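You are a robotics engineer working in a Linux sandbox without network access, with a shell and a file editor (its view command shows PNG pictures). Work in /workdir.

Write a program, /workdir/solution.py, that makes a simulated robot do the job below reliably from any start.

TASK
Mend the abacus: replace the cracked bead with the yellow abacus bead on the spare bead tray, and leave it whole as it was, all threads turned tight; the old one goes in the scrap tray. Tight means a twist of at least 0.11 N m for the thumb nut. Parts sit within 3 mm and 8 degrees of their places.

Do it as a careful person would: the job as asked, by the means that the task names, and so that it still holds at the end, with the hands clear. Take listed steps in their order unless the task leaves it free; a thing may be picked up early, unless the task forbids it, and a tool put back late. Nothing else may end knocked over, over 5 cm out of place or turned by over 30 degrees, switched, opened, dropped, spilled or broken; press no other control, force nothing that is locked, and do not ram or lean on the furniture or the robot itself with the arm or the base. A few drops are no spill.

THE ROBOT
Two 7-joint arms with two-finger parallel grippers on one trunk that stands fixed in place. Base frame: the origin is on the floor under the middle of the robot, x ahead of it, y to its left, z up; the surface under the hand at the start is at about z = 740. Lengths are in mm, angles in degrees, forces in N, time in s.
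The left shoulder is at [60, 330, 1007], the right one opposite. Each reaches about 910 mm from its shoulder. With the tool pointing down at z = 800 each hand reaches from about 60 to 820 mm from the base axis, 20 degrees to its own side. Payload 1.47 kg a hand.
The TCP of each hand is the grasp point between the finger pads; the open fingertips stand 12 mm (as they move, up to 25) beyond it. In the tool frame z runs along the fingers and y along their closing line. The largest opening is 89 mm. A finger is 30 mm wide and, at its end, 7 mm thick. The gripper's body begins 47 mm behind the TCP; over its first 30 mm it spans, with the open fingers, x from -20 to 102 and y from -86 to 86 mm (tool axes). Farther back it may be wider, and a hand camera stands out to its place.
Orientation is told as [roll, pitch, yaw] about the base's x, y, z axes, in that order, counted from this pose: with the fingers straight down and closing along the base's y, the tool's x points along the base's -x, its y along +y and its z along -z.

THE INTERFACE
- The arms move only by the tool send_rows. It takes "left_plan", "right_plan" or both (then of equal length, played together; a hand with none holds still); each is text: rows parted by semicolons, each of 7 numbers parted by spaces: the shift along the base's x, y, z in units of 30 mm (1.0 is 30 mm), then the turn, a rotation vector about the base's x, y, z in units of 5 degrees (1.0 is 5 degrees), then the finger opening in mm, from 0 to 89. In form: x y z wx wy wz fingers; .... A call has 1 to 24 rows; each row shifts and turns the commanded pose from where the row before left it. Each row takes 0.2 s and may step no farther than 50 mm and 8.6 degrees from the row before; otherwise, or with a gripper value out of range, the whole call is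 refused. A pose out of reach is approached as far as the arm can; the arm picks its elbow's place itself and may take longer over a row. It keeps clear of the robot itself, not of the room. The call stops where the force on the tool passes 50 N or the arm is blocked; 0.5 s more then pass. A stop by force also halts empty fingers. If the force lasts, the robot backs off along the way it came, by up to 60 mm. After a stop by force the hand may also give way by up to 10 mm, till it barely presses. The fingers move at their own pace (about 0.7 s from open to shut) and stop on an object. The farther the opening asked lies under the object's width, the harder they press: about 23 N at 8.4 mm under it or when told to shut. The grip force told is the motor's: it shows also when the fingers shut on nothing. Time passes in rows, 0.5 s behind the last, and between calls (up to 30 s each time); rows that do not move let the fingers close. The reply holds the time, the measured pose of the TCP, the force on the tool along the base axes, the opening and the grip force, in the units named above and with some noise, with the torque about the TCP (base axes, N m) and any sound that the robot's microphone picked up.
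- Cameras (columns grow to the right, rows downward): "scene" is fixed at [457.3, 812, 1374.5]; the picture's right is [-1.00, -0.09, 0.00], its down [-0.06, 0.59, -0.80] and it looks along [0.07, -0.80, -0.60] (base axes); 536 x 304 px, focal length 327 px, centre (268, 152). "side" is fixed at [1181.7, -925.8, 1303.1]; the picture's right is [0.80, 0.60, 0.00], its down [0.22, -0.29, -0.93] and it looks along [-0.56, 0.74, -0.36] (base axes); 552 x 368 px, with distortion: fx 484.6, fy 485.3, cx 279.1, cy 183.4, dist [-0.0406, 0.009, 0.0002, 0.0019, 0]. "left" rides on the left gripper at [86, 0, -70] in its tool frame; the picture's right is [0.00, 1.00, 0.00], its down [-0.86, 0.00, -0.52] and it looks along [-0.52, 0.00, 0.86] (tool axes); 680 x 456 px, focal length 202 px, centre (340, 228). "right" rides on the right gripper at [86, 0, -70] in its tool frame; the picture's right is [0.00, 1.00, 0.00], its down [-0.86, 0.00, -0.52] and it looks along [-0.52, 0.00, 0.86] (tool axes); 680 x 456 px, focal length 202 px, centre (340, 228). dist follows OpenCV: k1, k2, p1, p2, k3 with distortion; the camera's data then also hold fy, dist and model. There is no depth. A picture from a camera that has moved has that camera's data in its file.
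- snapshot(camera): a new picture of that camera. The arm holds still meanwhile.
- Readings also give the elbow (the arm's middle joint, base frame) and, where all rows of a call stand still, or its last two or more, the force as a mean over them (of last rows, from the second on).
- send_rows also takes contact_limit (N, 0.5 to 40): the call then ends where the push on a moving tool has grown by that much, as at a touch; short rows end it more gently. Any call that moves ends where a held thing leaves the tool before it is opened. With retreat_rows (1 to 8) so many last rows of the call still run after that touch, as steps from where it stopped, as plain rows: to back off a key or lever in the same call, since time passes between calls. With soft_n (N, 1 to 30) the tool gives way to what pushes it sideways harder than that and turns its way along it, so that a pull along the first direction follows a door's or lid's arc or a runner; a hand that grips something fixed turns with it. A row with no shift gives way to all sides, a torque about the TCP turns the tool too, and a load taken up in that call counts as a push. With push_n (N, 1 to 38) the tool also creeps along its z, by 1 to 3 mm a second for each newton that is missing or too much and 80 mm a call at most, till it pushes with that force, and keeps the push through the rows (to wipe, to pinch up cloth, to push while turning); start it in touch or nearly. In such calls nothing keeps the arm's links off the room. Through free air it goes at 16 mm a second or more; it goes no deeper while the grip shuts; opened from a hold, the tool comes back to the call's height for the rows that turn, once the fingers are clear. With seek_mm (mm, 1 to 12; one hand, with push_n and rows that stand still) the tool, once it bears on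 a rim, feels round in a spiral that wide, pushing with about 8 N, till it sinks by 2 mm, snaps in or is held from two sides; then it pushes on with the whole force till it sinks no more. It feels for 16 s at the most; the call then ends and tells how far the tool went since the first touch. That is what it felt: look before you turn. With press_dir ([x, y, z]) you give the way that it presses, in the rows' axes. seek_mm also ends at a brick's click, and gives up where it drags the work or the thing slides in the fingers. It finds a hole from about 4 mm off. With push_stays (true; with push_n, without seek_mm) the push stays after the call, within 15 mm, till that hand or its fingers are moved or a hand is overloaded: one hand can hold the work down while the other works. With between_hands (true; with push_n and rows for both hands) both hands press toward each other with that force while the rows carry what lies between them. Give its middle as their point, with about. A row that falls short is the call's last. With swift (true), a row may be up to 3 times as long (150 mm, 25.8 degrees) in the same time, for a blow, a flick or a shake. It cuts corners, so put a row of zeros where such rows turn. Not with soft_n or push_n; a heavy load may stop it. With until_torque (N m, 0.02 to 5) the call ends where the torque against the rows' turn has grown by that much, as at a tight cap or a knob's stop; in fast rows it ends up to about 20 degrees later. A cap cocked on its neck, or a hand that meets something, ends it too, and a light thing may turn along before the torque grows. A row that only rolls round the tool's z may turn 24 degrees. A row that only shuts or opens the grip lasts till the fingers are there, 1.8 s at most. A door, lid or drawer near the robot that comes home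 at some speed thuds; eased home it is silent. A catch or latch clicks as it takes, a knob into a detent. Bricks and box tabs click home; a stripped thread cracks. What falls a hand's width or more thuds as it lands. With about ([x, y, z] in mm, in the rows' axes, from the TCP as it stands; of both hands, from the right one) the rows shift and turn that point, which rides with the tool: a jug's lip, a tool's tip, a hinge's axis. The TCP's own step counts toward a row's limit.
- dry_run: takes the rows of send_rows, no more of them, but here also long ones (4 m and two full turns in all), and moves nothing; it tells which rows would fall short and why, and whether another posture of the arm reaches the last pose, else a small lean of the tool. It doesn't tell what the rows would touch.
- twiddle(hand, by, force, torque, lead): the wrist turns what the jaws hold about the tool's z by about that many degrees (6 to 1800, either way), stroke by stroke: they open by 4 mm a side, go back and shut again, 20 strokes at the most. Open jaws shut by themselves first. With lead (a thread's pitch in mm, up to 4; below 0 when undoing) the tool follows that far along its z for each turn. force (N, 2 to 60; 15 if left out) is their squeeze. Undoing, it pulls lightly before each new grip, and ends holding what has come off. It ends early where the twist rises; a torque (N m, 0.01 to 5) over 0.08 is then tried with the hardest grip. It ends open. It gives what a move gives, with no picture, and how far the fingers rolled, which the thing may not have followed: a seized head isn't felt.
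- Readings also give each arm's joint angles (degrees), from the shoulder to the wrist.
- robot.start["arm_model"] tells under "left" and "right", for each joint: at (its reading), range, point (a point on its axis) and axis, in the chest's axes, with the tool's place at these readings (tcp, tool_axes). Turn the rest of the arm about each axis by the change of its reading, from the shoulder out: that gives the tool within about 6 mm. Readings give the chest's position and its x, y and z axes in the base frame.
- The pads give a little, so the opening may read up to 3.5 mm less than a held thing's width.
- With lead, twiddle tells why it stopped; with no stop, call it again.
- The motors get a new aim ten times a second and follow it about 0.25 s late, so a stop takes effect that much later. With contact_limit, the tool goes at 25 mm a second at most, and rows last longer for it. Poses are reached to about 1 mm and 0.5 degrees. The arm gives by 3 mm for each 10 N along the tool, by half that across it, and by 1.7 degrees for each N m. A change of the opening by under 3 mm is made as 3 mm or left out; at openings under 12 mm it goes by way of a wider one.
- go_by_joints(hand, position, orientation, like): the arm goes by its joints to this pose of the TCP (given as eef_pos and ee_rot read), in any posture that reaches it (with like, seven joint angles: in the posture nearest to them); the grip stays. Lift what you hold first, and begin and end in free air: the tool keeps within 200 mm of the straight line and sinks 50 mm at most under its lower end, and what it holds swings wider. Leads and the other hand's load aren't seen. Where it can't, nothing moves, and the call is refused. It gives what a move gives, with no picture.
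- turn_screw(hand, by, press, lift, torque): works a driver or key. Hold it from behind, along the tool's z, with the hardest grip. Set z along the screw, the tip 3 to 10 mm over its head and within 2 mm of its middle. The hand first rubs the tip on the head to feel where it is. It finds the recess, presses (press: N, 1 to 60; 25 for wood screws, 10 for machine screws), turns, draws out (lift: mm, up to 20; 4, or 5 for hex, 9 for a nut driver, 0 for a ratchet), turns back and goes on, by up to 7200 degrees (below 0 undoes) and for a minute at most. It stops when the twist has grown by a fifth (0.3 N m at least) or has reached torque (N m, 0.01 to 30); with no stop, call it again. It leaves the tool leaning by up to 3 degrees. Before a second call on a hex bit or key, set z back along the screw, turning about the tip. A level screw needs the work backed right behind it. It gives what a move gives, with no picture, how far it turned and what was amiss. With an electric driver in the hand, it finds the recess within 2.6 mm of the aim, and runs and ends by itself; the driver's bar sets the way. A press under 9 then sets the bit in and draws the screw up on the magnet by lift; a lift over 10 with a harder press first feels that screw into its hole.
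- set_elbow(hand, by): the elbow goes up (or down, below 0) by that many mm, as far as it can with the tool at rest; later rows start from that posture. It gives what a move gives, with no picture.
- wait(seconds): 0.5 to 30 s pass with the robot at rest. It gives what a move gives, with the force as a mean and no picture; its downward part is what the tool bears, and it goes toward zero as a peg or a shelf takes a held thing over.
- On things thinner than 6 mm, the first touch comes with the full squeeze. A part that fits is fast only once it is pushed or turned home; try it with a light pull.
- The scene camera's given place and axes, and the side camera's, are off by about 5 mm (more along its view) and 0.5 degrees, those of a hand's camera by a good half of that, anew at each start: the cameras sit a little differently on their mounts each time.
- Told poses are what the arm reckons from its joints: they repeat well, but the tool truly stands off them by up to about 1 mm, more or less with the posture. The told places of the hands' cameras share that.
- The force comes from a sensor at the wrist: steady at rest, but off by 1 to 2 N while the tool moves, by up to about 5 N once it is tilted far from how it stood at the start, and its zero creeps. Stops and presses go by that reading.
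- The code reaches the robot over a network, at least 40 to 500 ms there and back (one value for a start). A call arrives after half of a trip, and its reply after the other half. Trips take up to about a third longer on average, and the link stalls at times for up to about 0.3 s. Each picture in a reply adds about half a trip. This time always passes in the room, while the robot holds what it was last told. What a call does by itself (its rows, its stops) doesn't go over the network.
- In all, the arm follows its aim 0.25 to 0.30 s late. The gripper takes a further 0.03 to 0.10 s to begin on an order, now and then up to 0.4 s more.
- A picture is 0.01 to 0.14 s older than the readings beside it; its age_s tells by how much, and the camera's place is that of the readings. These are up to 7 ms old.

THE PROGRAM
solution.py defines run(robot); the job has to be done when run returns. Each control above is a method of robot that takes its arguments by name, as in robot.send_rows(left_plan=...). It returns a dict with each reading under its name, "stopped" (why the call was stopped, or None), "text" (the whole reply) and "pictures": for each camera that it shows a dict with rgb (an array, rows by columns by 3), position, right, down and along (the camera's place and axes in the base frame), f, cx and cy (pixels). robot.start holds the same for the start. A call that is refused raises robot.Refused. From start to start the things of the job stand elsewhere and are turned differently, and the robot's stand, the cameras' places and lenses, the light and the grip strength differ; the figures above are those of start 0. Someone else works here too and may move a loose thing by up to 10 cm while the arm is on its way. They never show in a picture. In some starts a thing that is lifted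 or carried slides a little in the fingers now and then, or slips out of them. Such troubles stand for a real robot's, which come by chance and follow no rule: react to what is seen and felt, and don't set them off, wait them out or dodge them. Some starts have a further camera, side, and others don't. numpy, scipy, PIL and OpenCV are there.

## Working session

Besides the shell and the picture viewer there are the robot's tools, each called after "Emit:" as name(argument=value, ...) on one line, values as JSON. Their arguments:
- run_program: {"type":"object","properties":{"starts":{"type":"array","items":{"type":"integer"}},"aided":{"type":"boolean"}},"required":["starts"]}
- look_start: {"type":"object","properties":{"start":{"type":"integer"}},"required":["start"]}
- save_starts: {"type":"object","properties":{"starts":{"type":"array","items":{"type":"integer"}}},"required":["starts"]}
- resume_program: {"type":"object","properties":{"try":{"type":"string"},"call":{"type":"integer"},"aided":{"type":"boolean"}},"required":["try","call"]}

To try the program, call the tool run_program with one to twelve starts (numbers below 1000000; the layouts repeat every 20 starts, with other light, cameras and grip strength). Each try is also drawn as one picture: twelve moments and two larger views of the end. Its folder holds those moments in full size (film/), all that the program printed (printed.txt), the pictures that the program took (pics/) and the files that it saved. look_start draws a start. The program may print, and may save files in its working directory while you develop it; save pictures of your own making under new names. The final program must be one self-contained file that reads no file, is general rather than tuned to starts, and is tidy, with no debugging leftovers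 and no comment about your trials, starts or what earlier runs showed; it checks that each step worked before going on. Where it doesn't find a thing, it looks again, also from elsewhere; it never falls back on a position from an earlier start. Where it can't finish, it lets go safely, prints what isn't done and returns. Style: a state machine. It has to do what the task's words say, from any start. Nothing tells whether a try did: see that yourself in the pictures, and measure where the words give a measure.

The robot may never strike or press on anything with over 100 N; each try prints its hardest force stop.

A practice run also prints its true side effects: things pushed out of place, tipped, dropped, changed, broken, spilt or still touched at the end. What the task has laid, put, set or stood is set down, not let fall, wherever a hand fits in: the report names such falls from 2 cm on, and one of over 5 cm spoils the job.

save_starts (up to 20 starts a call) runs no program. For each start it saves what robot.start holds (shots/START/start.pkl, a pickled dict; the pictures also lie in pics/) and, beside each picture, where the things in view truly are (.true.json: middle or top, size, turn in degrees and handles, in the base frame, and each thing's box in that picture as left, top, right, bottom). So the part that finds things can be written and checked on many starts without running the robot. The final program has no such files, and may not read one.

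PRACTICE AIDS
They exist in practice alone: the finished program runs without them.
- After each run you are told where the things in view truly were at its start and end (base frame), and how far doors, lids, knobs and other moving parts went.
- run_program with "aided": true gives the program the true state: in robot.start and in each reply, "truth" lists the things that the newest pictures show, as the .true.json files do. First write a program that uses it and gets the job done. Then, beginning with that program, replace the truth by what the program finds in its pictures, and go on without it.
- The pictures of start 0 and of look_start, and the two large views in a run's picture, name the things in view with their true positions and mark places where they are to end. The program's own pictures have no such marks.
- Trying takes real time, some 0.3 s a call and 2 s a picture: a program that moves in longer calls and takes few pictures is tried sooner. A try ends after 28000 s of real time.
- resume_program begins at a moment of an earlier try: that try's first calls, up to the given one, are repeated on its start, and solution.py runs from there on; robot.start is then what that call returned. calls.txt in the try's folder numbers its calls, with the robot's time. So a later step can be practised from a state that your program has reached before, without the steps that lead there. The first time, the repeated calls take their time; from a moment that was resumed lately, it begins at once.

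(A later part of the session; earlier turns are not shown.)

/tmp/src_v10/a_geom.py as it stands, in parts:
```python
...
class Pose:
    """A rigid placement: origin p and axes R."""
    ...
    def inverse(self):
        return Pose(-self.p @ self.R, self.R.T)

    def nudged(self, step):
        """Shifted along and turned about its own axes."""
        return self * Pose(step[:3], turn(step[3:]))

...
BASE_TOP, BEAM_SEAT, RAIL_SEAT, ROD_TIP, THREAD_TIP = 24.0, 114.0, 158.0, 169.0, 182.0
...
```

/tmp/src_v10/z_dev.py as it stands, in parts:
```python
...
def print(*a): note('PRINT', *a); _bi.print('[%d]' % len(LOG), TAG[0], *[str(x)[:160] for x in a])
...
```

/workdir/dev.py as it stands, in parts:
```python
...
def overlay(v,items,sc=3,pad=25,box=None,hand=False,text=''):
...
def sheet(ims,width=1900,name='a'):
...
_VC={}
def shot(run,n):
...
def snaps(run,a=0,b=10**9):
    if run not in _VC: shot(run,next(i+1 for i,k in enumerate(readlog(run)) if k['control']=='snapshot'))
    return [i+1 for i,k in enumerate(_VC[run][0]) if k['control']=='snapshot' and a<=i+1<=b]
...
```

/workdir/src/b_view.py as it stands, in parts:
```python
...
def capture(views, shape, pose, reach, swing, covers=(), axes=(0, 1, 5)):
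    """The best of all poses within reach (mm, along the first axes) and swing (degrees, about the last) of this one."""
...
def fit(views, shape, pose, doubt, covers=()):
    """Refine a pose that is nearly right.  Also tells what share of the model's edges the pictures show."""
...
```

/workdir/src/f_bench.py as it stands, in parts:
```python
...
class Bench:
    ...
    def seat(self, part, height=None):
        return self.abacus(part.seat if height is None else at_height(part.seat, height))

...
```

Emit:
run_program(starts=[149,240,241,244,245,246,247,248,250,251,253,254])

```text
start 149: the program ran to its end; ended at 345 s after 213 calls; force stops 0; side effects: none; picture: runs/032_start149/film.png
truly, at the start (base frame, mm): abacus base middle [543.0, 162.0, 830.0], turned -77.0 degrees; blue abacus bead middle [532.0, 211.0, 773.0], turned -77.0 degrees; blue abacus bead middle [532.0, 211.0, 791.0], turned -77.0 degrees; blue abacus bead middle [532.0, 211.0, 809.0], turned -77.0 degrees; blue abacus bead middle [532.0, 211.0, 827.0], turned -77.0 degrees; yellow abacus bead middle [543.0, 162.0, 773.0], turned -77.0 degrees; yellow abacus bead middle [543.0, 162.0, 791.0], turned -77.0 degrees; yellow abacus bead middle [543.0, 162.0, 809.0], turned -77.0 degrees; yellow abacus bead middle [522.0, 423.0, 753.0], turned -52.0 degrees; green abacus bead middle [554.0, 113.0, 773.0], turned -77.0 degrees; green abacus bead middle [554.0, 113.0, 791.0], turned -77.0 degrees; green abacus bead middle [554.0, 113.0, 809.0], turned -77.0 degrees; green abacus bead middle [554.0, 113.0, 827.0], turned -77.0 degrees; abacus beam middle [543.0, 162.0, 860.0], turned -77.0 degrees; red abacus bead middle [532.0, 211.0, 875.0], turned -77.0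 degrees; red abacus bead middle [543.0, 162.0, 875.0], turned -77.0 degrees
truly, at the end (base frame, mm): abacus base middle [540.0, 162.0, 830.0], turned -78.0 degrees; blue abacus bead middle [530.0, 211.0, 773.0], turned -78.0 degrees; blue abacus bead middle [530.0, 211.0, 791.0], turned -78.0 degrees; blue abacus bead middle [530.0, 211.0, 809.0], turned -78.0 degrees; blue abacus bead middle [530.0, 211.0, 827.0], turned -78.0 degrees; yellow abacus bead middle [540.0, 162.0, 773.0], turned -78.0 degrees; yellow abacus bead middle [540.0, 162.0, 791.0], turned -78.0 degrees; yellow abacus bead middle [540.0, 162.0, 809.0], turned -78.0 degrees; yellow abacus bead middle [522.0, 423.0, 753.0], turned -52.0 degrees; green abacus bead middle [550.0, 113.0, 773.0], turned -78.0 degrees; green abacus bead middle [550.0, 113.0, 791.0], turned -78.0 degrees; green abacus bead middle [550.0, 113.0, 809.0], turned -78.0 degrees; green abacus bead middle [550.0, 113.0, 827.0], turned -78.0 degrees; abacus beam middle [705.0, 185.0, 748.0], turned -113.0 degrees; red abacus bead middle [437.0, 31.0, 761.0], turned -75.0 degrees; red abacus bead middle [425.0, 76.0, 761.0], turned -75.0 degrees
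[197] take_off:beam park: practice drop
[213] locate:beam top rail Place.TABLE [-132.2  -34.5    0.3] 3.2634691996776723
[213] locate:beam beam Place.TABLE [167.6 -10.    0.3] -34.82214653267209
calls 213 clock 344.1 wall 960

start 240: the program ran to its end; ended at 196 s after 106 calls; force stops 0; side effects: none; picture: runs/032_start240/film.png
truly, at the start (base frame, mm): abacus base middle [633.0, -12.0, 830.0], turned -112.0 degrees; blue abacus bead middle [652.0, 34.0, 773.0], turned -112.0 degrees; blue abacus bead middle [652.0, 34.0, 791.0], turned -112.0 degrees; blue abacus bead middle [652.0, 34.0, 809.0], turned -112.0 degrees; blue abacus bead middle [652.0, 34.0, 827.0], turned -112.0 degrees; yellow abacus bead middle [633.0, -12.0, 773.0], turned -112.0 degrees; yellow abacus bead middle [633.0, -12.0, 791.0], turned -112.0 degrees; yellow abacus bead middle [633.0, -12.0, 809.0], turned -112.0 degrees; yellow abacus bead middle [624.0, 404.0, 753.0], turned -104.0 degrees; green abacus bead middle [614.0, -58.0, 773.0], turned -112.0 degrees; green abacus bead middle [614.0, -58.0, 791.0], turned -112.0 degrees; green abacus bead middle [614.0, -58.0, 809.0], turned -112.0 degrees; green abacus bead middle [614.0, -58.0, 827.0], turned -112.0 degrees; abacus beam middle [633.0, -12.0, 860.0], turned -112.0 degrees; red abacus bead middle [652.0, 34.0, 875.0], turned -112.0 degrees; red abacus bead middle [633.0, -12.0, 875.0], turned -112.0 degrees
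truly, at the end (base frame, mm): abacus base middle [634.0, -12.0, 830.0], turned -113.0 degrees; blue abacus bead middle [653.0, 34.0, 773.0], turned -113.0 degrees; blue abacus bead middle [653.0, 34.0, 791.0], turned -113.0 degrees; blue abacus bead middle [653.0, 34.0, 809.0], turned -113.0 degrees; blue abacus bead middle [653.0, 34.0, 827.0], turned -113.0 degrees; yellow abacus bead middle [634.0, -12.0, 773.0], turned -113.0 degrees; yellow abacus bead middle [634.0, -12.0, 791.0], turned -113.0 degrees; yellow abacus bead middle [634.0, -12.0, 809.0], turned -113.0 degrees; yellow abacus bead middle [624.0, 404.0, 753.0], turned -104.0 degrees; green abacus bead middle [614.0, -58.0, 773.0], turned -113.0 degrees; green abacus bead middle [614.0, -58.0, 791.0], turned -113.0 degrees; green abacus bead middle [614.0, -58.0, 809.0], turned -113.0 degrees; green abacus bead middle [614.0, -58.0, 827.0], turned -113.0 degrees; abacus beam middle [634.0, -12.0, 860.0], turned -113.0 degrees; red abacus bead middle [653.0, 34.0, 875.0], turned -113.0 degrees; red abacus bead middle [634.0, -12.0, 875.0], turned -113.0 degrees
[102] take_off:top rail park: practice drop
calls 106 clock 195.1 wall 651

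start 241: the program ran to its end; ended at 291 s after 162 calls; force stops 0; side effects: none; picture: runs/032_start241/film.png
truly, at the start (base frame, mm): abacus base middle [586.0, 15.0, 830.0], turned -63.0 degrees; blue abacus bead middle [564.0, 59.0, 773.0], turned -63.0 degrees; blue abacus bead middle [564.0, 59.0, 791.0], turned -63.0 degrees; blue abacus bead middle [564.0, 59.0, 809.0], turned -63.0 degrees; blue abacus bead middle [564.0, 59.0, 827.0], turned -63.0 degrees; yellow abacus bead middle [586.0, 15.0, 773.0], turned -63.0 degrees; yellow abacus bead middle [586.0, 15.0, 791.0], turned -63.0 degrees; yellow abacus bead middle [586.0, 15.0, 809.0], turned -63.0 degrees; yellow abacus bead middle [644.0, 393.0, 753.0], turned -80.0 degrees; green abacus bead middle [609.0, -30.0, 773.0], turned -63.0 degrees; green abacus bead middle [609.0, -30.0, 791.0], turned -63.0 degrees; green abacus bead middle [609.0, -30.0, 809.0], turned -63.0 degrees; green abacus bead middle [609.0, -30.0, 827.0], turned -63.0 degrees; abacus beam middle [586.0, 15.0, 860.0], turned -63.0 degrees; red abacus bead middle [564.0, 59.0, 875.0], turned -63.0 degrees; red abacus bead middle [586.0, 15.0, 875.0], turned -63.0 degrees
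truly, at the end (base frame, mm): abacus base middle [586.0, 16.0, 830.0], turned -66.0 degrees; blue abacus bead middle [566.0, 61.0, 773.0], turned -66.0 degrees; blue abacus bead middle [566.0, 61.0, 791.0], turned -66.0 degrees; blue abacus bead middle [566.0, 61.0, 809.0], turned -66.0 degrees; blue abacus bead middle [566.0, 61.0, 827.0], turned -66.0 degrees; yellow abacus bead middle [586.0, 16.0, 773.0], turned -66.0 degrees; yellow abacus bead middle [586.0, 16.0, 791.0], turned -66.0 degrees; yellow abacus bead middle [586.0, 16.0, 809.0], turned -66.0 degrees; yellow abacus bead middle [644.0, 393.0, 753.0], turned -80.0 degrees; green abacus bead middle [606.0, -30.0, 773.0], turned -66.0 degrees; green abacus bead middle [606.0, -30.0, 791.0], turned -66.0 degrees; green abacus bead middle [606.0, -30.0, 809.0], turned -66.0 degrees; green abacus bead middle [606.0, -30.0, 827.0], turned -66.0 degrees; abacus beam middle [586.0, 16.0, 860.0], turned -66.0 degrees; red abacus bead middle [566.0, 62.0, 875.0], turned -67.0 degrees; red abacus bead middle [586.0, 16.0, 875.0], turned -66.0 degrees
[102] take_off:top rail park: practice drop
[158] locate:top rail locate: the top rail is not to be seen
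[162] recover:top rail top rail Place.UNKNOWN [-1.3  1.5  0.5] -0.16093490788273357
calls 162 clock 291.1 wall 760

start 244: the program ran to its end; ended at 206 s after 105 calls; force stops 0; side effects: none; picture: runs/032_start244/film.png
truly, at the start (base frame, mm): abacus base middle [548.0, 178.0, 830.0], turned -107.0 degrees; blue abacus bead middle [563.0, 226.0, 773.0], turned -107.0 degrees; blue abacus bead middle [563.0, 226.0, 791.0], turned -107.0 degrees; blue abacus bead middle [563.0, 226.0, 809.0], turned -107.0 degrees; blue abacus bead middle [563.0, 226.0, 827.0], turned -107.0 degrees; yellow abacus bead middle [548.0, 178.0, 773.0], turned -107.0 degrees; yellow abacus bead middle [548.0, 178.0, 791.0], turned -107.0 degrees; yellow abacus bead middle [548.0, 178.0, 809.0], turned -107.0 degrees; yellow abacus bead middle [491.0, 375.0, 753.0], turned -90.0 degrees; green abacus bead middle [534.0, 130.0, 773.0], turned -107.0 degrees; green abacus bead middle [534.0, 130.0, 791.0], turned -107.0 degrees; green abacus bead middle [534.0, 130.0, 809.0], turned -107.0 degrees; green abacus bead middle [534.0, 130.0, 827.0], turned -107.0 degrees; abacus beam middle [548.0, 178.0, 860.0], turned -107.0 degrees; red abacus bead middle [563.0, 226.0, 875.0], turned -107.0 degrees; red abacus bead middle [548.0, 178.0, 875.0], turned -107.0 degrees
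truly, at the end (base frame, mm): abacus base middle [547.0, 178.0, 830.0], turned -107.0 degrees; blue abacus bead middle [562.0, 225.0, 773.0], turned -107.0 degrees; blue abacus bead middle [562.0, 225.0, 791.0], turned -107.0 degrees; blue abacus bead middle [562.0, 225.0, 809.0], turned -107.0 degrees; blue abacus bead middle [562.0, 225.0, 827.0], turned -107.0 degrees; yellow abacus bead middle [547.0, 178.0, 773.0], turned -107.0 degrees; yellow abacus bead middle [547.0, 178.0, 791.0], turned -107.0 degrees; yellow abacus bead middle [547.0, 178.0, 809.0], turned -107.0 degrees; yellow abacus bead middle [491.0, 375.0, 753.0], turned -90.0 degrees; green abacus bead middle [532.0, 130.0, 773.0], turned -107.0 degrees; green abacus bead middle [532.0, 130.0, 791.0], turned -107.0 degrees; green abacus bead middle [532.0, 130.0, 809.0], turned -107.0 degrees; green abacus bead middle [532.0, 130.0, 827.0], turned -107.0 degrees; abacus beam middle [547.0, 178.0, 860.0], turned -107.0 degrees; red abacus bead middle [562.0, 225.0, 875.0], turned -107.0 degrees; red abacus bead middle [547.0, 178.0, 875.0], turned -107.0 degrees
[101] take_off:top rail park: practice drop
calls 105 clock 205.6 wall 694

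start 245: the program ran to its end; ended at 194 s after 103 calls; force stops 0; side effects: none; picture: runs/032_start245/film.png
truly, at the start (base frame, mm): abacus base middle [647.0, 54.0, 830.0], turned -124.0 degrees; blue abacus bead middle [674.0, 96.0, 773.0], turned -124.0 degrees; blue abacus bead middle [674.0, 96.0, 791.0], turned -124.0 degrees; blue abacus bead middle [674.0, 96.0, 809.0], turned -124.0 degrees; blue abacus bead middle [674.0, 96.0, 827.0], turned -124.0 degrees; yellow abacus bead middle [647.0, 54.0, 773.0], turned -124.0 degrees; yellow abacus bead middle [647.0, 54.0, 791.0], turned -124.0 degrees; yellow abacus bead middle [647.0, 54.0, 809.0], turned -124.0 degrees; yellow abacus bead middle [691.0, 388.0, 753.0], turned -120.0 degrees; green abacus bead middle [619.0, 13.0, 773.0], turned -124.0 degrees; green abacus bead middle [619.0, 13.0, 791.0], turned -124.0 degrees; green abacus bead middle [619.0, 13.0, 809.0], turned -124.0 degrees; green abacus bead middle [619.0, 13.0, 827.0], turned -124.0 degrees; abacus beam middle [647.0, 54.0, 860.0], turned -124.0 degrees; red abacus bead middle [674.0, 96.0, 875.0], turned -124.0 degrees; red abacus bead middle [647.0, 54.0, 875.0], turned -124.0 degrees
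truly, at the end (base frame, mm): abacus base middle [646.0, 54.0, 830.0], turned -124.0 degrees; blue abacus bead middle [674.0, 96.0, 773.0], turned -124.0 degrees; blue abacus bead middle [674.0, 96.0, 791.0], turned -124.0 degrees; blue abacus bead middle [674.0, 96.0, 809.0], turned -124.0 degrees; blue abacus bead middle [674.0, 96.0, 827.0], turned -124.0 degrees; yellow abacus bead middle [646.0, 54.0, 773.0], turned -124.0 degrees; yellow abacus bead middle [646.0, 54.0, 791.0], turned -124.0 degrees; yellow abacus bead middle [646.0, 54.0, 809.0], turned -124.0 degrees; yellow abacus bead middle [691.0, 388.0, 753.0], turned -120.0 degrees; green abacus bead middle [619.0, 13.0, 773.0], turned -124.0 degrees; green abacus bead middle [619.0, 13.0, 791.0], turned -124.0 degrees; green abacus bead middle [619.0, 13.0, 809.0], turned -124.0 degrees; green abacus bead middle [619.0, 13.0, 827.0], turned -124.0 degrees; abacus beam middle [646.0, 55.0, 860.0], turned -124.0 degrees; red abacus bead middle [674.0, 96.0, 875.0], turned -124.0 degrees; red abacus bead middle [646.0, 55.0, 875.0], turned -124.0 degrees
[99] take_off:top rail park: practice drop
calls 103 clock 193.2 wall 648

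start 246: the program ran to its end; ended at 312 s after 162 calls; force stops 0; side effects: none; picture: runs/032_start246/film.png
truly, at the start (base frame, mm): abacus base middle [647.0, 189.0, 830.0], turned -110.0 degrees; blue abacus bead middle [664.0, 236.0, 773.0], turned -110.0 degrees; blue abacus bead middle [664.0, 236.0, 791.0], turned -110.0 degrees; blue abacus bead middle [664.0, 236.0, 809.0], turned -110.0 degrees; blue abacus bead middle [664.0, 236.0, 827.0], turned -110.0 degrees; yellow abacus bead middle [647.0, 189.0, 773.0], turned -110.0 degrees; yellow abacus bead middle [647.0, 189.0, 791.0], turned -110.0 degrees; yellow abacus bead middle [647.0, 189.0, 809.0], turned -110.0 degrees; yellow abacus bead middle [623.0, 431.0, 753.0], turned -111.0 degrees; green abacus bead middle [630.0, 142.0, 773.0], turned -110.0 degrees; green abacus bead middle [630.0, 142.0, 791.0], turned -110.0 degrees; green abacus bead middle [630.0, 142.0, 809.0], turned -110.0 degrees; green abacus bead middle [630.0, 142.0, 827.0], turned -110.0 degrees; abacus beam middle [647.0, 189.0, 860.0], turned -110.0 degrees; red abacus bead middle [664.0, 236.0, 875.0], turned -110.0 degrees; red abacus bead middle [647.0, 189.0, 875.0], turned -110.0 degrees
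truly, at the end (base frame, mm): abacus base middle [646.0, 189.0, 830.0], turned -110.0 degrees; blue abacus bead middle [663.0, 236.0, 773.0], turned -110.0 degrees; blue abacus bead middle [663.0, 236.0, 791.0], turned -110.0 degrees; blue abacus bead middle [663.0, 236.0, 809.0], turned -110.0 degrees; blue abacus bead middle [663.0, 236.0, 827.0], turned -110.0 degrees; yellow abacus bead middle [646.0, 189.0, 773.0], turned -110.0 degrees; yellow abacus bead middle [646.0, 189.0, 791.0], turned -110.0 degrees; yellow abacus bead middle [646.0, 189.0, 809.0], turned -110.0 degrees; yellow abacus bead middle [623.0, 431.0, 753.0], turned -111.0 degrees; green abacus bead middle [629.0, 142.0, 773.0], turned -110.0 degrees; green abacus bead middle [629.0, 142.0, 791.0], turned -110.0 degrees; green abacus bead middle [629.0, 142.0, 809.0], turned -110.0 degrees; green abacus bead middle [629.0, 142.0, 827.0], turned -110.0 degrees; abacus beam middle [646.0, 189.0, 860.0], turned -110.0 degrees; red abacus bead middle [663.0, 236.0, 875.0], turned -110.0 degrees; red abacus bead middle [646.0, 189.0, 875.0], turned -110.0 degrees
[102] take_off:top rail park: practice drop
[158] locate:top rail locate: the top rail is not to be seen
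[162] recover:top rail top rail Place.UNKNOWN [-1.8 -1.1  0.1] 0.05372422544137123
calls 162 clock 311.4 wall 793

start 247: the program ran to its end; ended at 177 s after 102 calls; force stops 0; side effects: none; picture: runs/032_start247/film.png
truly, at the start (base frame, mm): abacus base middle [545.0, -53.0, 830.0], turned -157.0 degrees; blue abacus bead middle [591.0, -34.0, 773.0], turned -157.0 degrees; blue abacus bead middle [591.0, -34.0, 791.0], turned -157.0 degrees; blue abacus bead middle [591.0, -34.0, 809.0], turned -157.0 degrees; blue abacus bead middle [591.0, -34.0, 827.0], turned -157.0 degrees; yellow abacus bead middle [545.0, -53.0, 773.0], turned -157.0 degrees; yellow abacus bead middle [545.0, -53.0, 791.0], turned -157.0 degrees; yellow abacus bead middle [545.0, -53.0, 809.0], turned -157.0 degrees; yellow abacus bead middle [585.0, 300.0, 753.0], turned -76.0 degrees; green abacus bead middle [498.0, -72.0, 773.0], turned -157.0 degrees; green abacus bead middle [498.0, -72.0, 791.0], turned -157.0 degrees; green abacus bead middle [498.0, -72.0, 809.0], turned -157.0 degrees; green abacus bead middle [498.0, -72.0, 827.0], turned -157.0 degrees; abacus beam middle [545.0, -53.0, 860.0], turned -157.0 degrees; red abacus bead middle [591.0, -34.0, 875.0], turned -157.0 degrees; red abacus bead middle [545.0, -53.0, 875.0], turned -157.0 degrees
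truly, at the end (base frame, mm): abacus base middle [545.0, -53.0, 830.0], turned -157.0 degrees; blue abacus bead middle [591.0, -34.0, 773.0], turned -157.0 degrees; blue abacus bead middle [591.0, -34.0, 791.0], turned -157.0 degrees; blue abacus bead middle [591.0, -34.0, 809.0], turned -157.0 degrees; blue abacus bead middle [591.0, -34.0, 827.0], turned -157.0 degrees; yellow abacus bead middle [545.0, -53.0, 773.0], turned -157.0 degrees; yellow abacus bead middle [545.0, -53.0, 791.0], turned -157.0 degrees; yellow abacus bead middle [545.0, -53.0, 809.0], turned -157.0 degrees; yellow abacus bead middle [585.0, 300.0, 753.0], turned -76.0 degrees; green abacus bead middle [498.0, -72.0, 773.0], turned -157.0 degrees; green abacus bead middle [498.0, -72.0, 791.0], turned -157.0 degrees; green abacus bead middle [498.0, -72.0, 809.0], turned -157.0 degrees; green abacus bead middle [498.0, -72.0, 827.0], turned -157.0 degrees; abacus beam middle [544.0, -53.0, 860.0], turned -157.0 degrees; red abacus bead middle [591.0, -34.0, 875.0], turned -157.0 degrees; red abacus bead middle [545.0, -53.0, 875.0], turned -157.0 degrees
[98] take_off:top rail park: practice drop
calls 102 clock 176.9 wall 610

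start 248: the program ran to its end; ended at 209 s after 130 calls; force stops 0; side effects: none; picture: runs/032_start248/film.png
truly, at the start (base frame, mm): abacus base middle [573.0, 40.0, 830.0], turned -118.0 degrees; blue abacus bead middle [596.0, 84.0, 773.0], turned -118.0 degrees; blue abacus bead middle [596.0, 84.0, 791.0], turned -118.0 degrees; blue abacus bead middle [596.0, 84.0, 809.0], turned -118.0 degrees; blue abacus bead middle [596.0, 84.0, 827.0], turned -118.0 degrees; yellow abacus bead middle [573.0, 40.0, 773.0], turned -118.0 degrees; yellow abacus bead middle [573.0, 40.0, 791.0], turned -118.0 degrees; yellow abacus bead middle [573.0, 40.0, 809.0], turned -118.0 degrees; yellow abacus bead middle [576.0, 379.0, 753.0], turned -63.0 degrees; green abacus bead middle [549.0, -4.0, 773.0], turned -118.0 degrees; green abacus bead middle [549.0, -4.0, 791.0], turned -118.0 degrees; green abacus bead middle [549.0, -4.0, 809.0], turned -118.0 degrees; green abacus bead middle [549.0, -4.0, 827.0], turned -118.0 degrees; abacus beam middle [573.0, 40.0, 860.0], turned -118.0 degrees; red abacus bead middle [596.0, 84.0, 875.0], turned -118.0 degrees; red abacus bead middle [573.0, 40.0, 875.0], turned -118.0 degrees
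truly, at the end (base frame, mm): abacus base middle [571.0, 42.0, 830.0], turned -117.0 degrees; blue abacus bead middle [593.0, 86.0, 773.0], turned -117.0 degrees; blue abacus bead middle [593.0, 86.0, 791.0], turned -117.0 degrees; blue abacus bead middle [593.0, 86.0, 809.0], turned -117.0 degrees; blue abacus bead middle [593.0, 86.0, 827.0], turned -117.0 degrees; yellow abacus bead middle [571.0, 42.0, 773.0], turned -117.0 degrees; yellow abacus bead middle [571.0, 42.0, 791.0], turned -117.0 degrees; yellow abacus bead middle [571.0, 42.0, 809.0], turned -117.0 degrees; yellow abacus bead middle [576.0, 379.0, 753.0], turned -63.0 degrees; green abacus bead middle [548.0, -3.0, 773.0], turned -117.0 degrees; green abacus bead middle [548.0, -3.0, 791.0], turned -117.0 degrees; green abacus bead middle [548.0, -3.0, 809.0], turned -117.0 degrees; green abacus bead middle [548.0, -3.0, 827.0], turned -117.0 degrees; abacus beam middle [571.0, 41.0, 860.0], turned -117.0 degrees; red abacus bead middle [593.0, 86.0, 875.0], turned -117.0 degrees; red abacus bead middle [571.0, 41.0, 875.0], turned -117.0 degrees
[101] take_off:top rail park: practice drop
[104] locate:top rail locate: the abacus has moved
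[108] locate:top rail locate: the abacus has moved
[112] locate:top rail locate: the abacus has moved
[116] locate:top rail locate: the abacus has moved
[120] locate:top rail locate: the abacus has moved
[124] locate:top rail locate: the abacus has moved
[130] locate:top rail locate: the abacus has moved
[130] recover: Not done: the thumb nut is not in its place; the top rail is not in its place; the cracked bead is not in its place; the spare bead is not in its place; the nut is not ti
calls 130 clock 208.3 wall 674

start 250: the program ran to its end; ended at 203 s after 126 calls; force stops 0; side effects: none; picture: runs/032_start250/film.png
truly, at the start (base frame, mm): abacus base middle [492.0, -8.0, 830.0], turned -101.0 degrees; blue abacus bead middle [502.0, 41.0, 773.0], turned -101.0 degrees; blue abacus bead middle [502.0, 41.0, 791.0], turned -101.0 degrees; blue abacus bead middle [502.0, 41.0, 809.0], turned -101.0 degrees; blue abacus bead middle [502.0, 41.0, 827.0], turned -101.0 degrees; yellow abacus bead middle [492.0, -8.0, 773.0], turned -101.0 degrees; yellow abacus bead middle [492.0, -8.0, 791.0], turned -101.0 degrees; yellow abacus bead middle [492.0, -8.0, 809.0], turned -101.0 degrees; yellow abacus bead middle [487.0, 381.0, 753.0], turned -104.0 degrees; green abacus bead middle [482.0, -57.0, 773.0], turned -101.0 degrees; green abacus bead middle [482.0, -57.0, 791.0], turned -101.0 degrees; green abacus bead middle [482.0, -57.0, 809.0], turned -101.0 degrees; green abacus bead middle [482.0, -57.0, 827.0], turned -101.0 degrees; abacus beam middle [492.0, -8.0, 860.0], turned -101.0 degrees; red abacus bead middle [502.0, 41.0, 875.0], turned -101.0 degrees; red abacus bead middle [492.0, -8.0, 875.0], turned -101.0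 degrees
truly, at the end (base frame, mm): abacus base middle [489.0, -8.0, 830.0], turned -103.0 degrees; blue abacus bead middle [500.0, 41.0, 773.0], turned -103.0 degrees; blue abacus bead middle [500.0, 41.0, 791.0], turned -103.0 degrees; blue abacus bead middle [500.0, 41.0, 809.0], turned -103.0 degrees; blue abacus bead middle [500.0, 41.0, 827.0], turned -103.0 degrees; yellow abacus bead middle [489.0, -8.0, 773.0], turned -103.0 degrees; yellow abacus bead middle [489.0, -8.0, 791.0], turned -103.0 degrees; yellow abacus bead middle [489.0, -8.0, 809.0], turned -103.0 degrees; yellow abacus bead middle [487.0, 381.0, 753.0], turned -104.0 degrees; green abacus bead middle [479.0, -57.0, 773.0], turned -103.0 degrees; green abacus bead middle [479.0, -57.0, 791.0], turned -103.0 degrees; green abacus bead middle [479.0, -57.0, 809.0], turned -103.0 degrees; green abacus bead middle [479.0, -57.0, 827.0], turned -103.0 degrees; abacus beam middle [490.0, -8.0, 860.0], turned -103.0 degrees; red abacus bead middle [501.0, 41.0, 875.0], turned -103.0 degrees; red abacus bead middle [490.0, -8.0, 875.0], turned -103.0 degrees
[99] take_off:top rail park: practice drop
[102] locate:top rail locate: the abacus has moved
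[106] locate:top rail locate: the abacus has moved
[110] locate:top rail locate: the abacus has moved
[114] locate:top rail locate: the abacus has moved
[118] locate:top rail locate: the abacus has moved
[122] locate:top rail locate: the abacus has moved
[126] locate:top rail locate: the abacus has moved
[126] recover: Not done: the thumb nut is not in its place; the top rail is not in its place; the cracked bead is not in its place; the spare bead is not in its place; the nut is not ti
calls 126 clock 202.6 wall 658

start 251: the program ran to its end; ended at 218 s after 106 calls; force stops 0; side effects: none; picture: runs/032_start251/film.png
truly, at the start (base frame, mm): abacus base middle [607.0, 80.0, 830.0], turned -83.0 degrees; blue abacus bead middle [601.0, 130.0, 773.0], turned -83.0 degrees; blue abacus bead middle [601.0, 130.0, 791.0], turned -83.0 degrees; blue abacus bead middle [601.0, 130.0, 809.0], turned -83.0 degrees; blue abacus bead middle [601.0, 130.0, 827.0], turned -83.0 degrees; yellow abacus bead middle [607.0, 80.0, 773.0], turned -83.0 degrees; yellow abacus bead middle [607.0, 80.0, 791.0], turned -83.0 degrees; yellow abacus bead middle [607.0, 80.0, 809.0], turned -83.0 degrees; yellow abacus bead middle [467.0, 400.0, 753.0], turned -122.0 degrees; green abacus bead middle [613.0, 30.0, 773.0], turned -83.0 degrees; green abacus bead middle [613.0, 30.0, 791.0], turned -83.0 degrees; green abacus bead middle [613.0, 30.0, 809.0], turned -83.0 degrees; green abacus bead middle [613.0, 30.0, 827.0], turned -83.0 degrees; abacus beam middle [607.0, 80.0, 860.0], turned -83.0 degrees; red abacus bead middle [601.0, 130.0, 875.0], turned -83.0 degrees; red abacus bead middle [607.0, 80.0, 875.0], turned -83.0 degrees
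truly, at the end (base frame, mm): abacus base middle [608.0, 80.0, 830.0], turned -82.0 degrees; blue abacus bead middle [601.0, 130.0, 773.0], turned -82.0 degrees; blue abacus bead middle [601.0, 130.0, 791.0], turned -82.0 degrees; blue abacus bead middle [601.0, 130.0, 809.0], turned -82.0 degrees; blue abacus bead middle [601.0, 130.0, 827.0], turned -82.0 degrees; yellow abacus bead middle [608.0, 80.0, 773.0], turned -82.0 degrees; yellow abacus bead middle [608.0, 80.0, 791.0], turned -82.0 degrees; yellow abacus bead middle [608.0, 80.0, 809.0], turned -82.0 degrees; yellow abacus bead middle [467.0, 400.0, 753.0], turned -122.0 degrees; green abacus bead middle [614.0, 31.0, 773.0], turned -82.0 degrees; green abacus bead middle [614.0, 31.0, 791.0], turned -82.0 degrees; green abacus bead middle [614.0, 31.0, 809.0], turned -82.0 degrees; green abacus bead middle [614.0, 31.0, 827.0], turned -82.0 degrees; abacus beam middle [607.0, 80.0, 860.0], turned -82.0 degrees; red abacus bead middle [601.0, 130.0, 875.0], turned -82.0 degrees; red abacus bead middle [607.0, 80.0, 875.0], turned -82.0 degrees
[101] take_off:top rail park: practice drop
calls 106 clock 217.2 wall 722

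start 253: the program ran to its end; ended at 224 s after 135 calls; force stops 0; side effects: none; picture: runs/032_start253/film.png
truly, at the start (base frame, mm): abacus base middle [627.0, -65.0, 830.0], turned -62.0 degrees; blue abacus bead middle [603.0, -21.0, 773.0], turned -62.0 degrees; blue abacus bead middle [603.0, -21.0, 791.0], turned -62.0 degrees; blue abacus bead middle [603.0, -21.0, 809.0], turned -62.0 degrees; blue abacus bead middle [603.0, -21.0, 827.0], turned -62.0 degrees; yellow abacus bead middle [627.0, -65.0, 773.0], turned -62.0 degrees; yellow abacus bead middle [627.0, -65.0, 791.0], turned -62.0 degrees; yellow abacus bead middle [627.0, -65.0, 809.0], turned -62.0 degrees; yellow abacus bead middle [700.0, 299.0, 753.0], turned -97.0 degrees; green abacus bead middle [650.0, -109.0, 773.0], turned -62.0 degrees; green abacus bead middle [650.0, -109.0, 791.0], turned -62.0 degrees; green abacus bead middle [650.0, -109.0, 809.0], turned -62.0 degrees; green abacus bead middle [650.0, -109.0, 827.0], turned -62.0 degrees; abacus beam middle [627.0, -65.0, 860.0], turned -62.0 degrees; red abacus bead middle [603.0, -21.0, 875.0], turned -62.0 degrees; red abacus bead middle [627.0, -65.0, 875.0], turned -62.0 degrees
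truly, at the end (base frame, mm): abacus base middle [625.0, -66.0, 830.0], turned -63.0 degrees; blue abacus bead middle [603.0, -22.0, 773.0], turned -63.0 degrees; blue abacus bead middle [603.0, -22.0, 791.0], turned -63.0 degrees; blue abacus bead middle [603.0, -22.0, 809.0], turned -63.0 degrees; blue abacus bead middle [603.0, -22.0, 827.0], turned -63.0 degrees; yellow abacus bead middle [625.0, -66.0, 773.0], turned -63.0 degrees; yellow abacus bead middle [625.0, -66.0, 791.0], turned -63.0 degrees; yellow abacus bead middle [625.0, -66.0, 809.0], turned -63.0 degrees; yellow abacus bead middle [700.0, 299.0, 753.0], turned -97.0 degrees; green abacus bead middle [648.0, -111.0, 773.0], turned -63.0 degrees; green abacus bead middle [648.0, -111.0, 791.0], turned -63.0 degrees; green abacus bead middle [648.0, -111.0, 809.0], turned -63.0 degrees; green abacus bead middle [648.0, -111.0, 827.0], turned -63.0 degrees; abacus beam middle [625.0, -66.0, 860.0], turned -63.0 degrees; red abacus bead middle [602.0, -22.0, 875.0], turned -63.0 degrees; red abacus bead middle [625.0, -66.0, 875.0], turned -63.0 degrees
[122] take_off:top rail park: practice drop
[135] locate:top rail top rail Place.TABLE [-70.8  -3.2   0.1] -1.8934965983661414
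calls 135 clock 223.8 wall 683

start 254: the program ran to its end; ended at 237 s after 121 calls; force stops 0; side effects: none; picture: runs/032_start254/film.png
truly, at the start (base frame, mm): abacus base middle [405.0, -131.0, 830.0], turned -49.0 degrees; blue abacus bead middle [373.0, -93.0, 773.0], turned -49.0 degrees; blue abacus bead middle [373.0, -93.0, 791.0], turned -49.0 degrees; blue abacus bead middle [373.0, -93.0, 809.0], turned -49.0 degrees; blue abacus bead middle [373.0, -93.0, 827.0], turned -49.0 degrees; yellow abacus bead middle [405.0, -131.0, 773.0], turned -49.0 degrees; yellow abacus bead middle [405.0, -131.0, 791.0], turned -49.0 degrees; yellow abacus bead middle [405.0, -131.0, 809.0], turned -49.0 degrees; yellow abacus bead middle [497.0, 243.0, 753.0], turned -111.0 degrees; green abacus bead middle [438.0, -168.0, 773.0], turned -49.0 degrees; green abacus bead middle [438.0, -168.0, 791.0], turned -49.0 degrees; green abacus bead middle [438.0, -168.0, 809.0], turned -49.0 degrees; green abacus bead middle [438.0, -168.0, 827.0], turned -49.0 degrees; abacus beam middle [405.0, -131.0, 860.0], turned -49.0 degrees; red abacus bead middle [373.0, -93.0, 875.0], turned -49.0 degrees; red abacus bead middle [405.0, -131.0, 875.0], turned -49.0 degrees
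truly, at the end (base frame, mm): abacus base middle [406.0, -132.0, 830.0], turned -45.0 degrees; blue abacus bead middle [370.0, -97.0, 773.0], turned -45.0 degrees; blue abacus bead middle [370.0, -97.0, 791.0], turned -45.0 degrees; blue abacus bead middle [370.0, -97.0, 809.0], turned -45.0 degrees; blue abacus bead middle [370.0, -97.0, 827.0], turned -45.0 degrees; yellow abacus bead middle [406.0, -132.0, 773.0], turned -45.0 degrees; yellow abacus bead middle [406.0, -132.0, 791.0], turned -45.0 degrees; yellow abacus bead middle [406.0, -132.0, 809.0], turned -45.0 degrees; yellow abacus bead middle [497.0, 243.0, 753.0], turned -111.0 degrees; green abacus bead middle [442.0, -167.0, 773.0], turned -45.0 degrees; green abacus bead middle [442.0, -167.0, 791.0], turned -45.0 degrees; green abacus bead middle [442.0, -167.0, 809.0], turned -45.0 degrees; green abacus bead middle [442.0, -167.0, 827.0], turned -45.0 degrees; abacus beam middle [406.0, -132.0, 860.0], turned -44.0 degrees; red abacus bead middle [370.0, -97.0, 875.0], turned -44.0 degrees; red abacus bead middle [406.0, -131.0, 875.0], turned -43.0 degrees
[103] take_off:top rail park: practice drop
[121] locate:top rail top rail Place.TABLE [-70.2  -8.    0.1] 1.462174427593368
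calls 121 clock 236.3 wall 721
```

```bash
cd /workdir && python3 -c "
from dev import *
import dev
ims=[]
for s in (149,241,246,248,250,253,254):
    run='032_start%d'%s; ns=snaps(run); 
    d=[int(l[1:].split()[0]) for l in open('runs/%s/notes.txt'%run) if 'DROP' in l][0]
    after=[n for n in ns if n>d]
    for n in (after[0],after[1],after[-1]):
        v,b=shot(run,n); ims.append(overlay(v,[],1,box=(40,0,640,330)))
    dev._VC.clear()
sheet(ims,1800)
"
```

```text
(no output)
```

View /workdir/v/a.png

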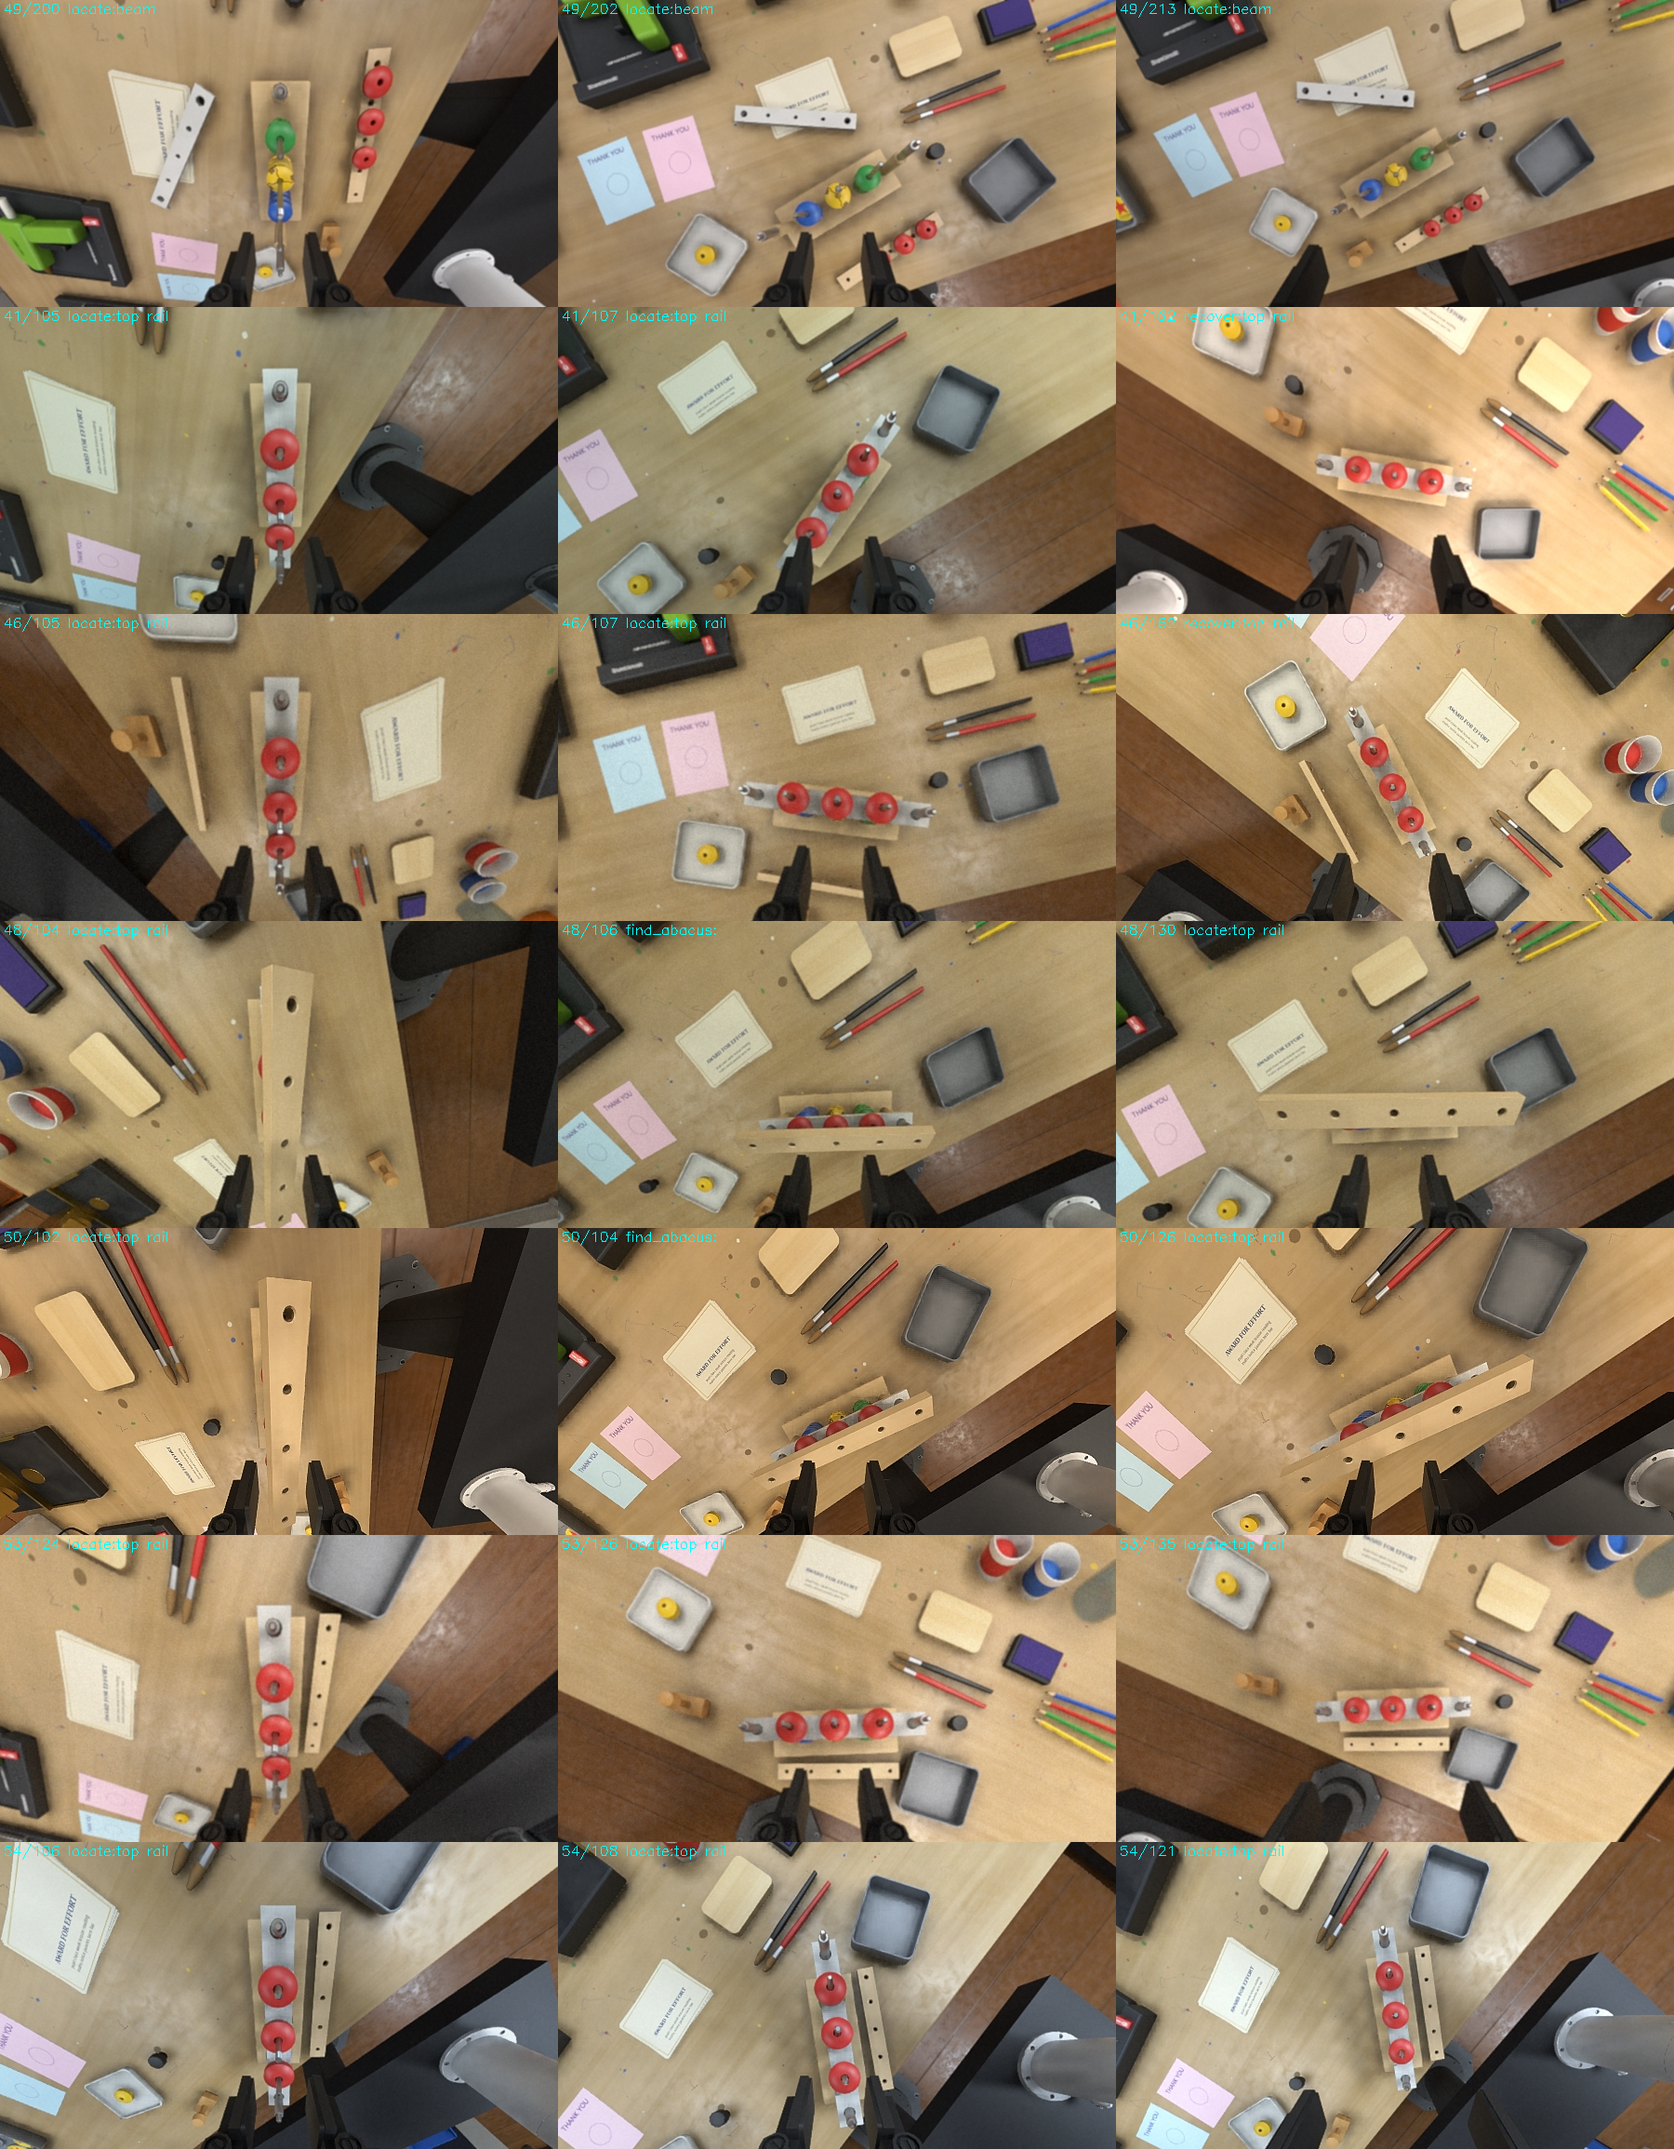

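```bash
cd /workdir && cat > t44.py <<'E'
from dev import *
import dev
def on_tips(b,part,view):
    opts=[]
    for z in (ROD_TIP,THREAD_TIP):
        for roll in (-30,-15,0,15,30):
            p=Pose(b.seat(part,z),b.abacus.R).nudged([0,0,0,0,roll,0])
            opts.append(fit([view],part.shape,capture([view],part.shape,p,8,6,axes=(0,2,5)),(4,4,5,4,10,4)))
    return max(opts,key=itemgetter(1))
ims=[]
for run,ns,name in (('032_start248',(104,106,108),'rail'),('032_start250',(102,104,106),'rail'),('032_start240',(105,),'rail'),('032_start253',(124,126,128,130),'rail'),('030_start143',(115,117,119,410),'rail'),('032_start149',(200,202,204),'beam'),('011_start53',(218,219,220),'beam')):
    for n in ns:
        try: v,b=shot(run,n)
        except Exception as e: continue
        part=getattr(b,name); t=time.time(); p,s=on_tips(b,part,v); q=b.abacus.inverse()*p
        print(run,n,q.p,Rotation.from_matrix(q.R).as_rotvec(degrees=True),'%.2f %.1fs'%(s,time.time()-t))
        if run[-3:] in('248','250','t53'): ims.append(overlay(v,[(part.shape,p)],2))
    dev._VC.clear()
sheet(ims)
E
python3 t44.py
```

```text
032_start248 104 [  0.86  -0.1  176.1 ] [  1.26 -33.53  -2.45] 0.83 0.4s
032_start248 106 [  1.33   0.21 176.71] [  0.94 -33.25  -2.21] 0.87 0.3s
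032_start248 108 [  0.28  -0.1  176.63] [  1.17 -34.11  -2.22] 0.89 0.4s
032_start250 102 [  1.16  -0.38 176.42] [ -0.17 -26.58   0.28] 0.95 0.4s
032_start250 104 [  0.94  -0.54 176.19] [  0.06 -26.76   0.12] 1.00 0.3s
032_start250 106 [  0.45  -0.67 175.82] [  0.02 -26.5    0.26] 0.97 0.4s
032_start253 124 [ -7.3    0.27 175.93] [0.91 7.42 0.06] 0.63 0.4s
032_start253 126 [ -1.75  -0.59 159.06] [ 0.57 -2.34  0.07] 0.63 0.4s
032_start253 128 [  1.92   0.02 162.92] [  1.77 -10.79  -0.3 ] 0.57 0.3s
032_start253 130 [  4.99  -0.05 165.37] [  0.34 -40.41  -0.13] 0.57 0.3s
030_start143 115 [  4.6    0.38 168.3 ] [-0.12 -8.08  0.37] 0.61 0.4s
030_start143 117 [  9.64  -0.64 161.64] [ -0.75 -13.26  -1.7 ] 0.57 0.4s
030_start143 119 [  0.83  -0.08 171.24] [ 0.54  1.09 -0.02] 0.56 0.4s
030_start143 410 [  0.46   0.32 162.09] [ 0.39  0.45 -0.  ] 0.58 0.4s
032_start149 200 [  2.29   0.43 157.96] [-0.54 32.68  0.06] 0.47 0.4s
032_start149 202 [  1.7   -0.82 161.01] [ 0.21 -9.92  0.05] 0.50 0.4s
032_start149 204 [ 11.68   0.47 177.75] [  0.13 -32.     0.51] 0.43 0.3s
011_start53 220 [ -2.5    0.28 164.66] [ 0.76 -3.33 -0.29] 0.66 0.4s
```

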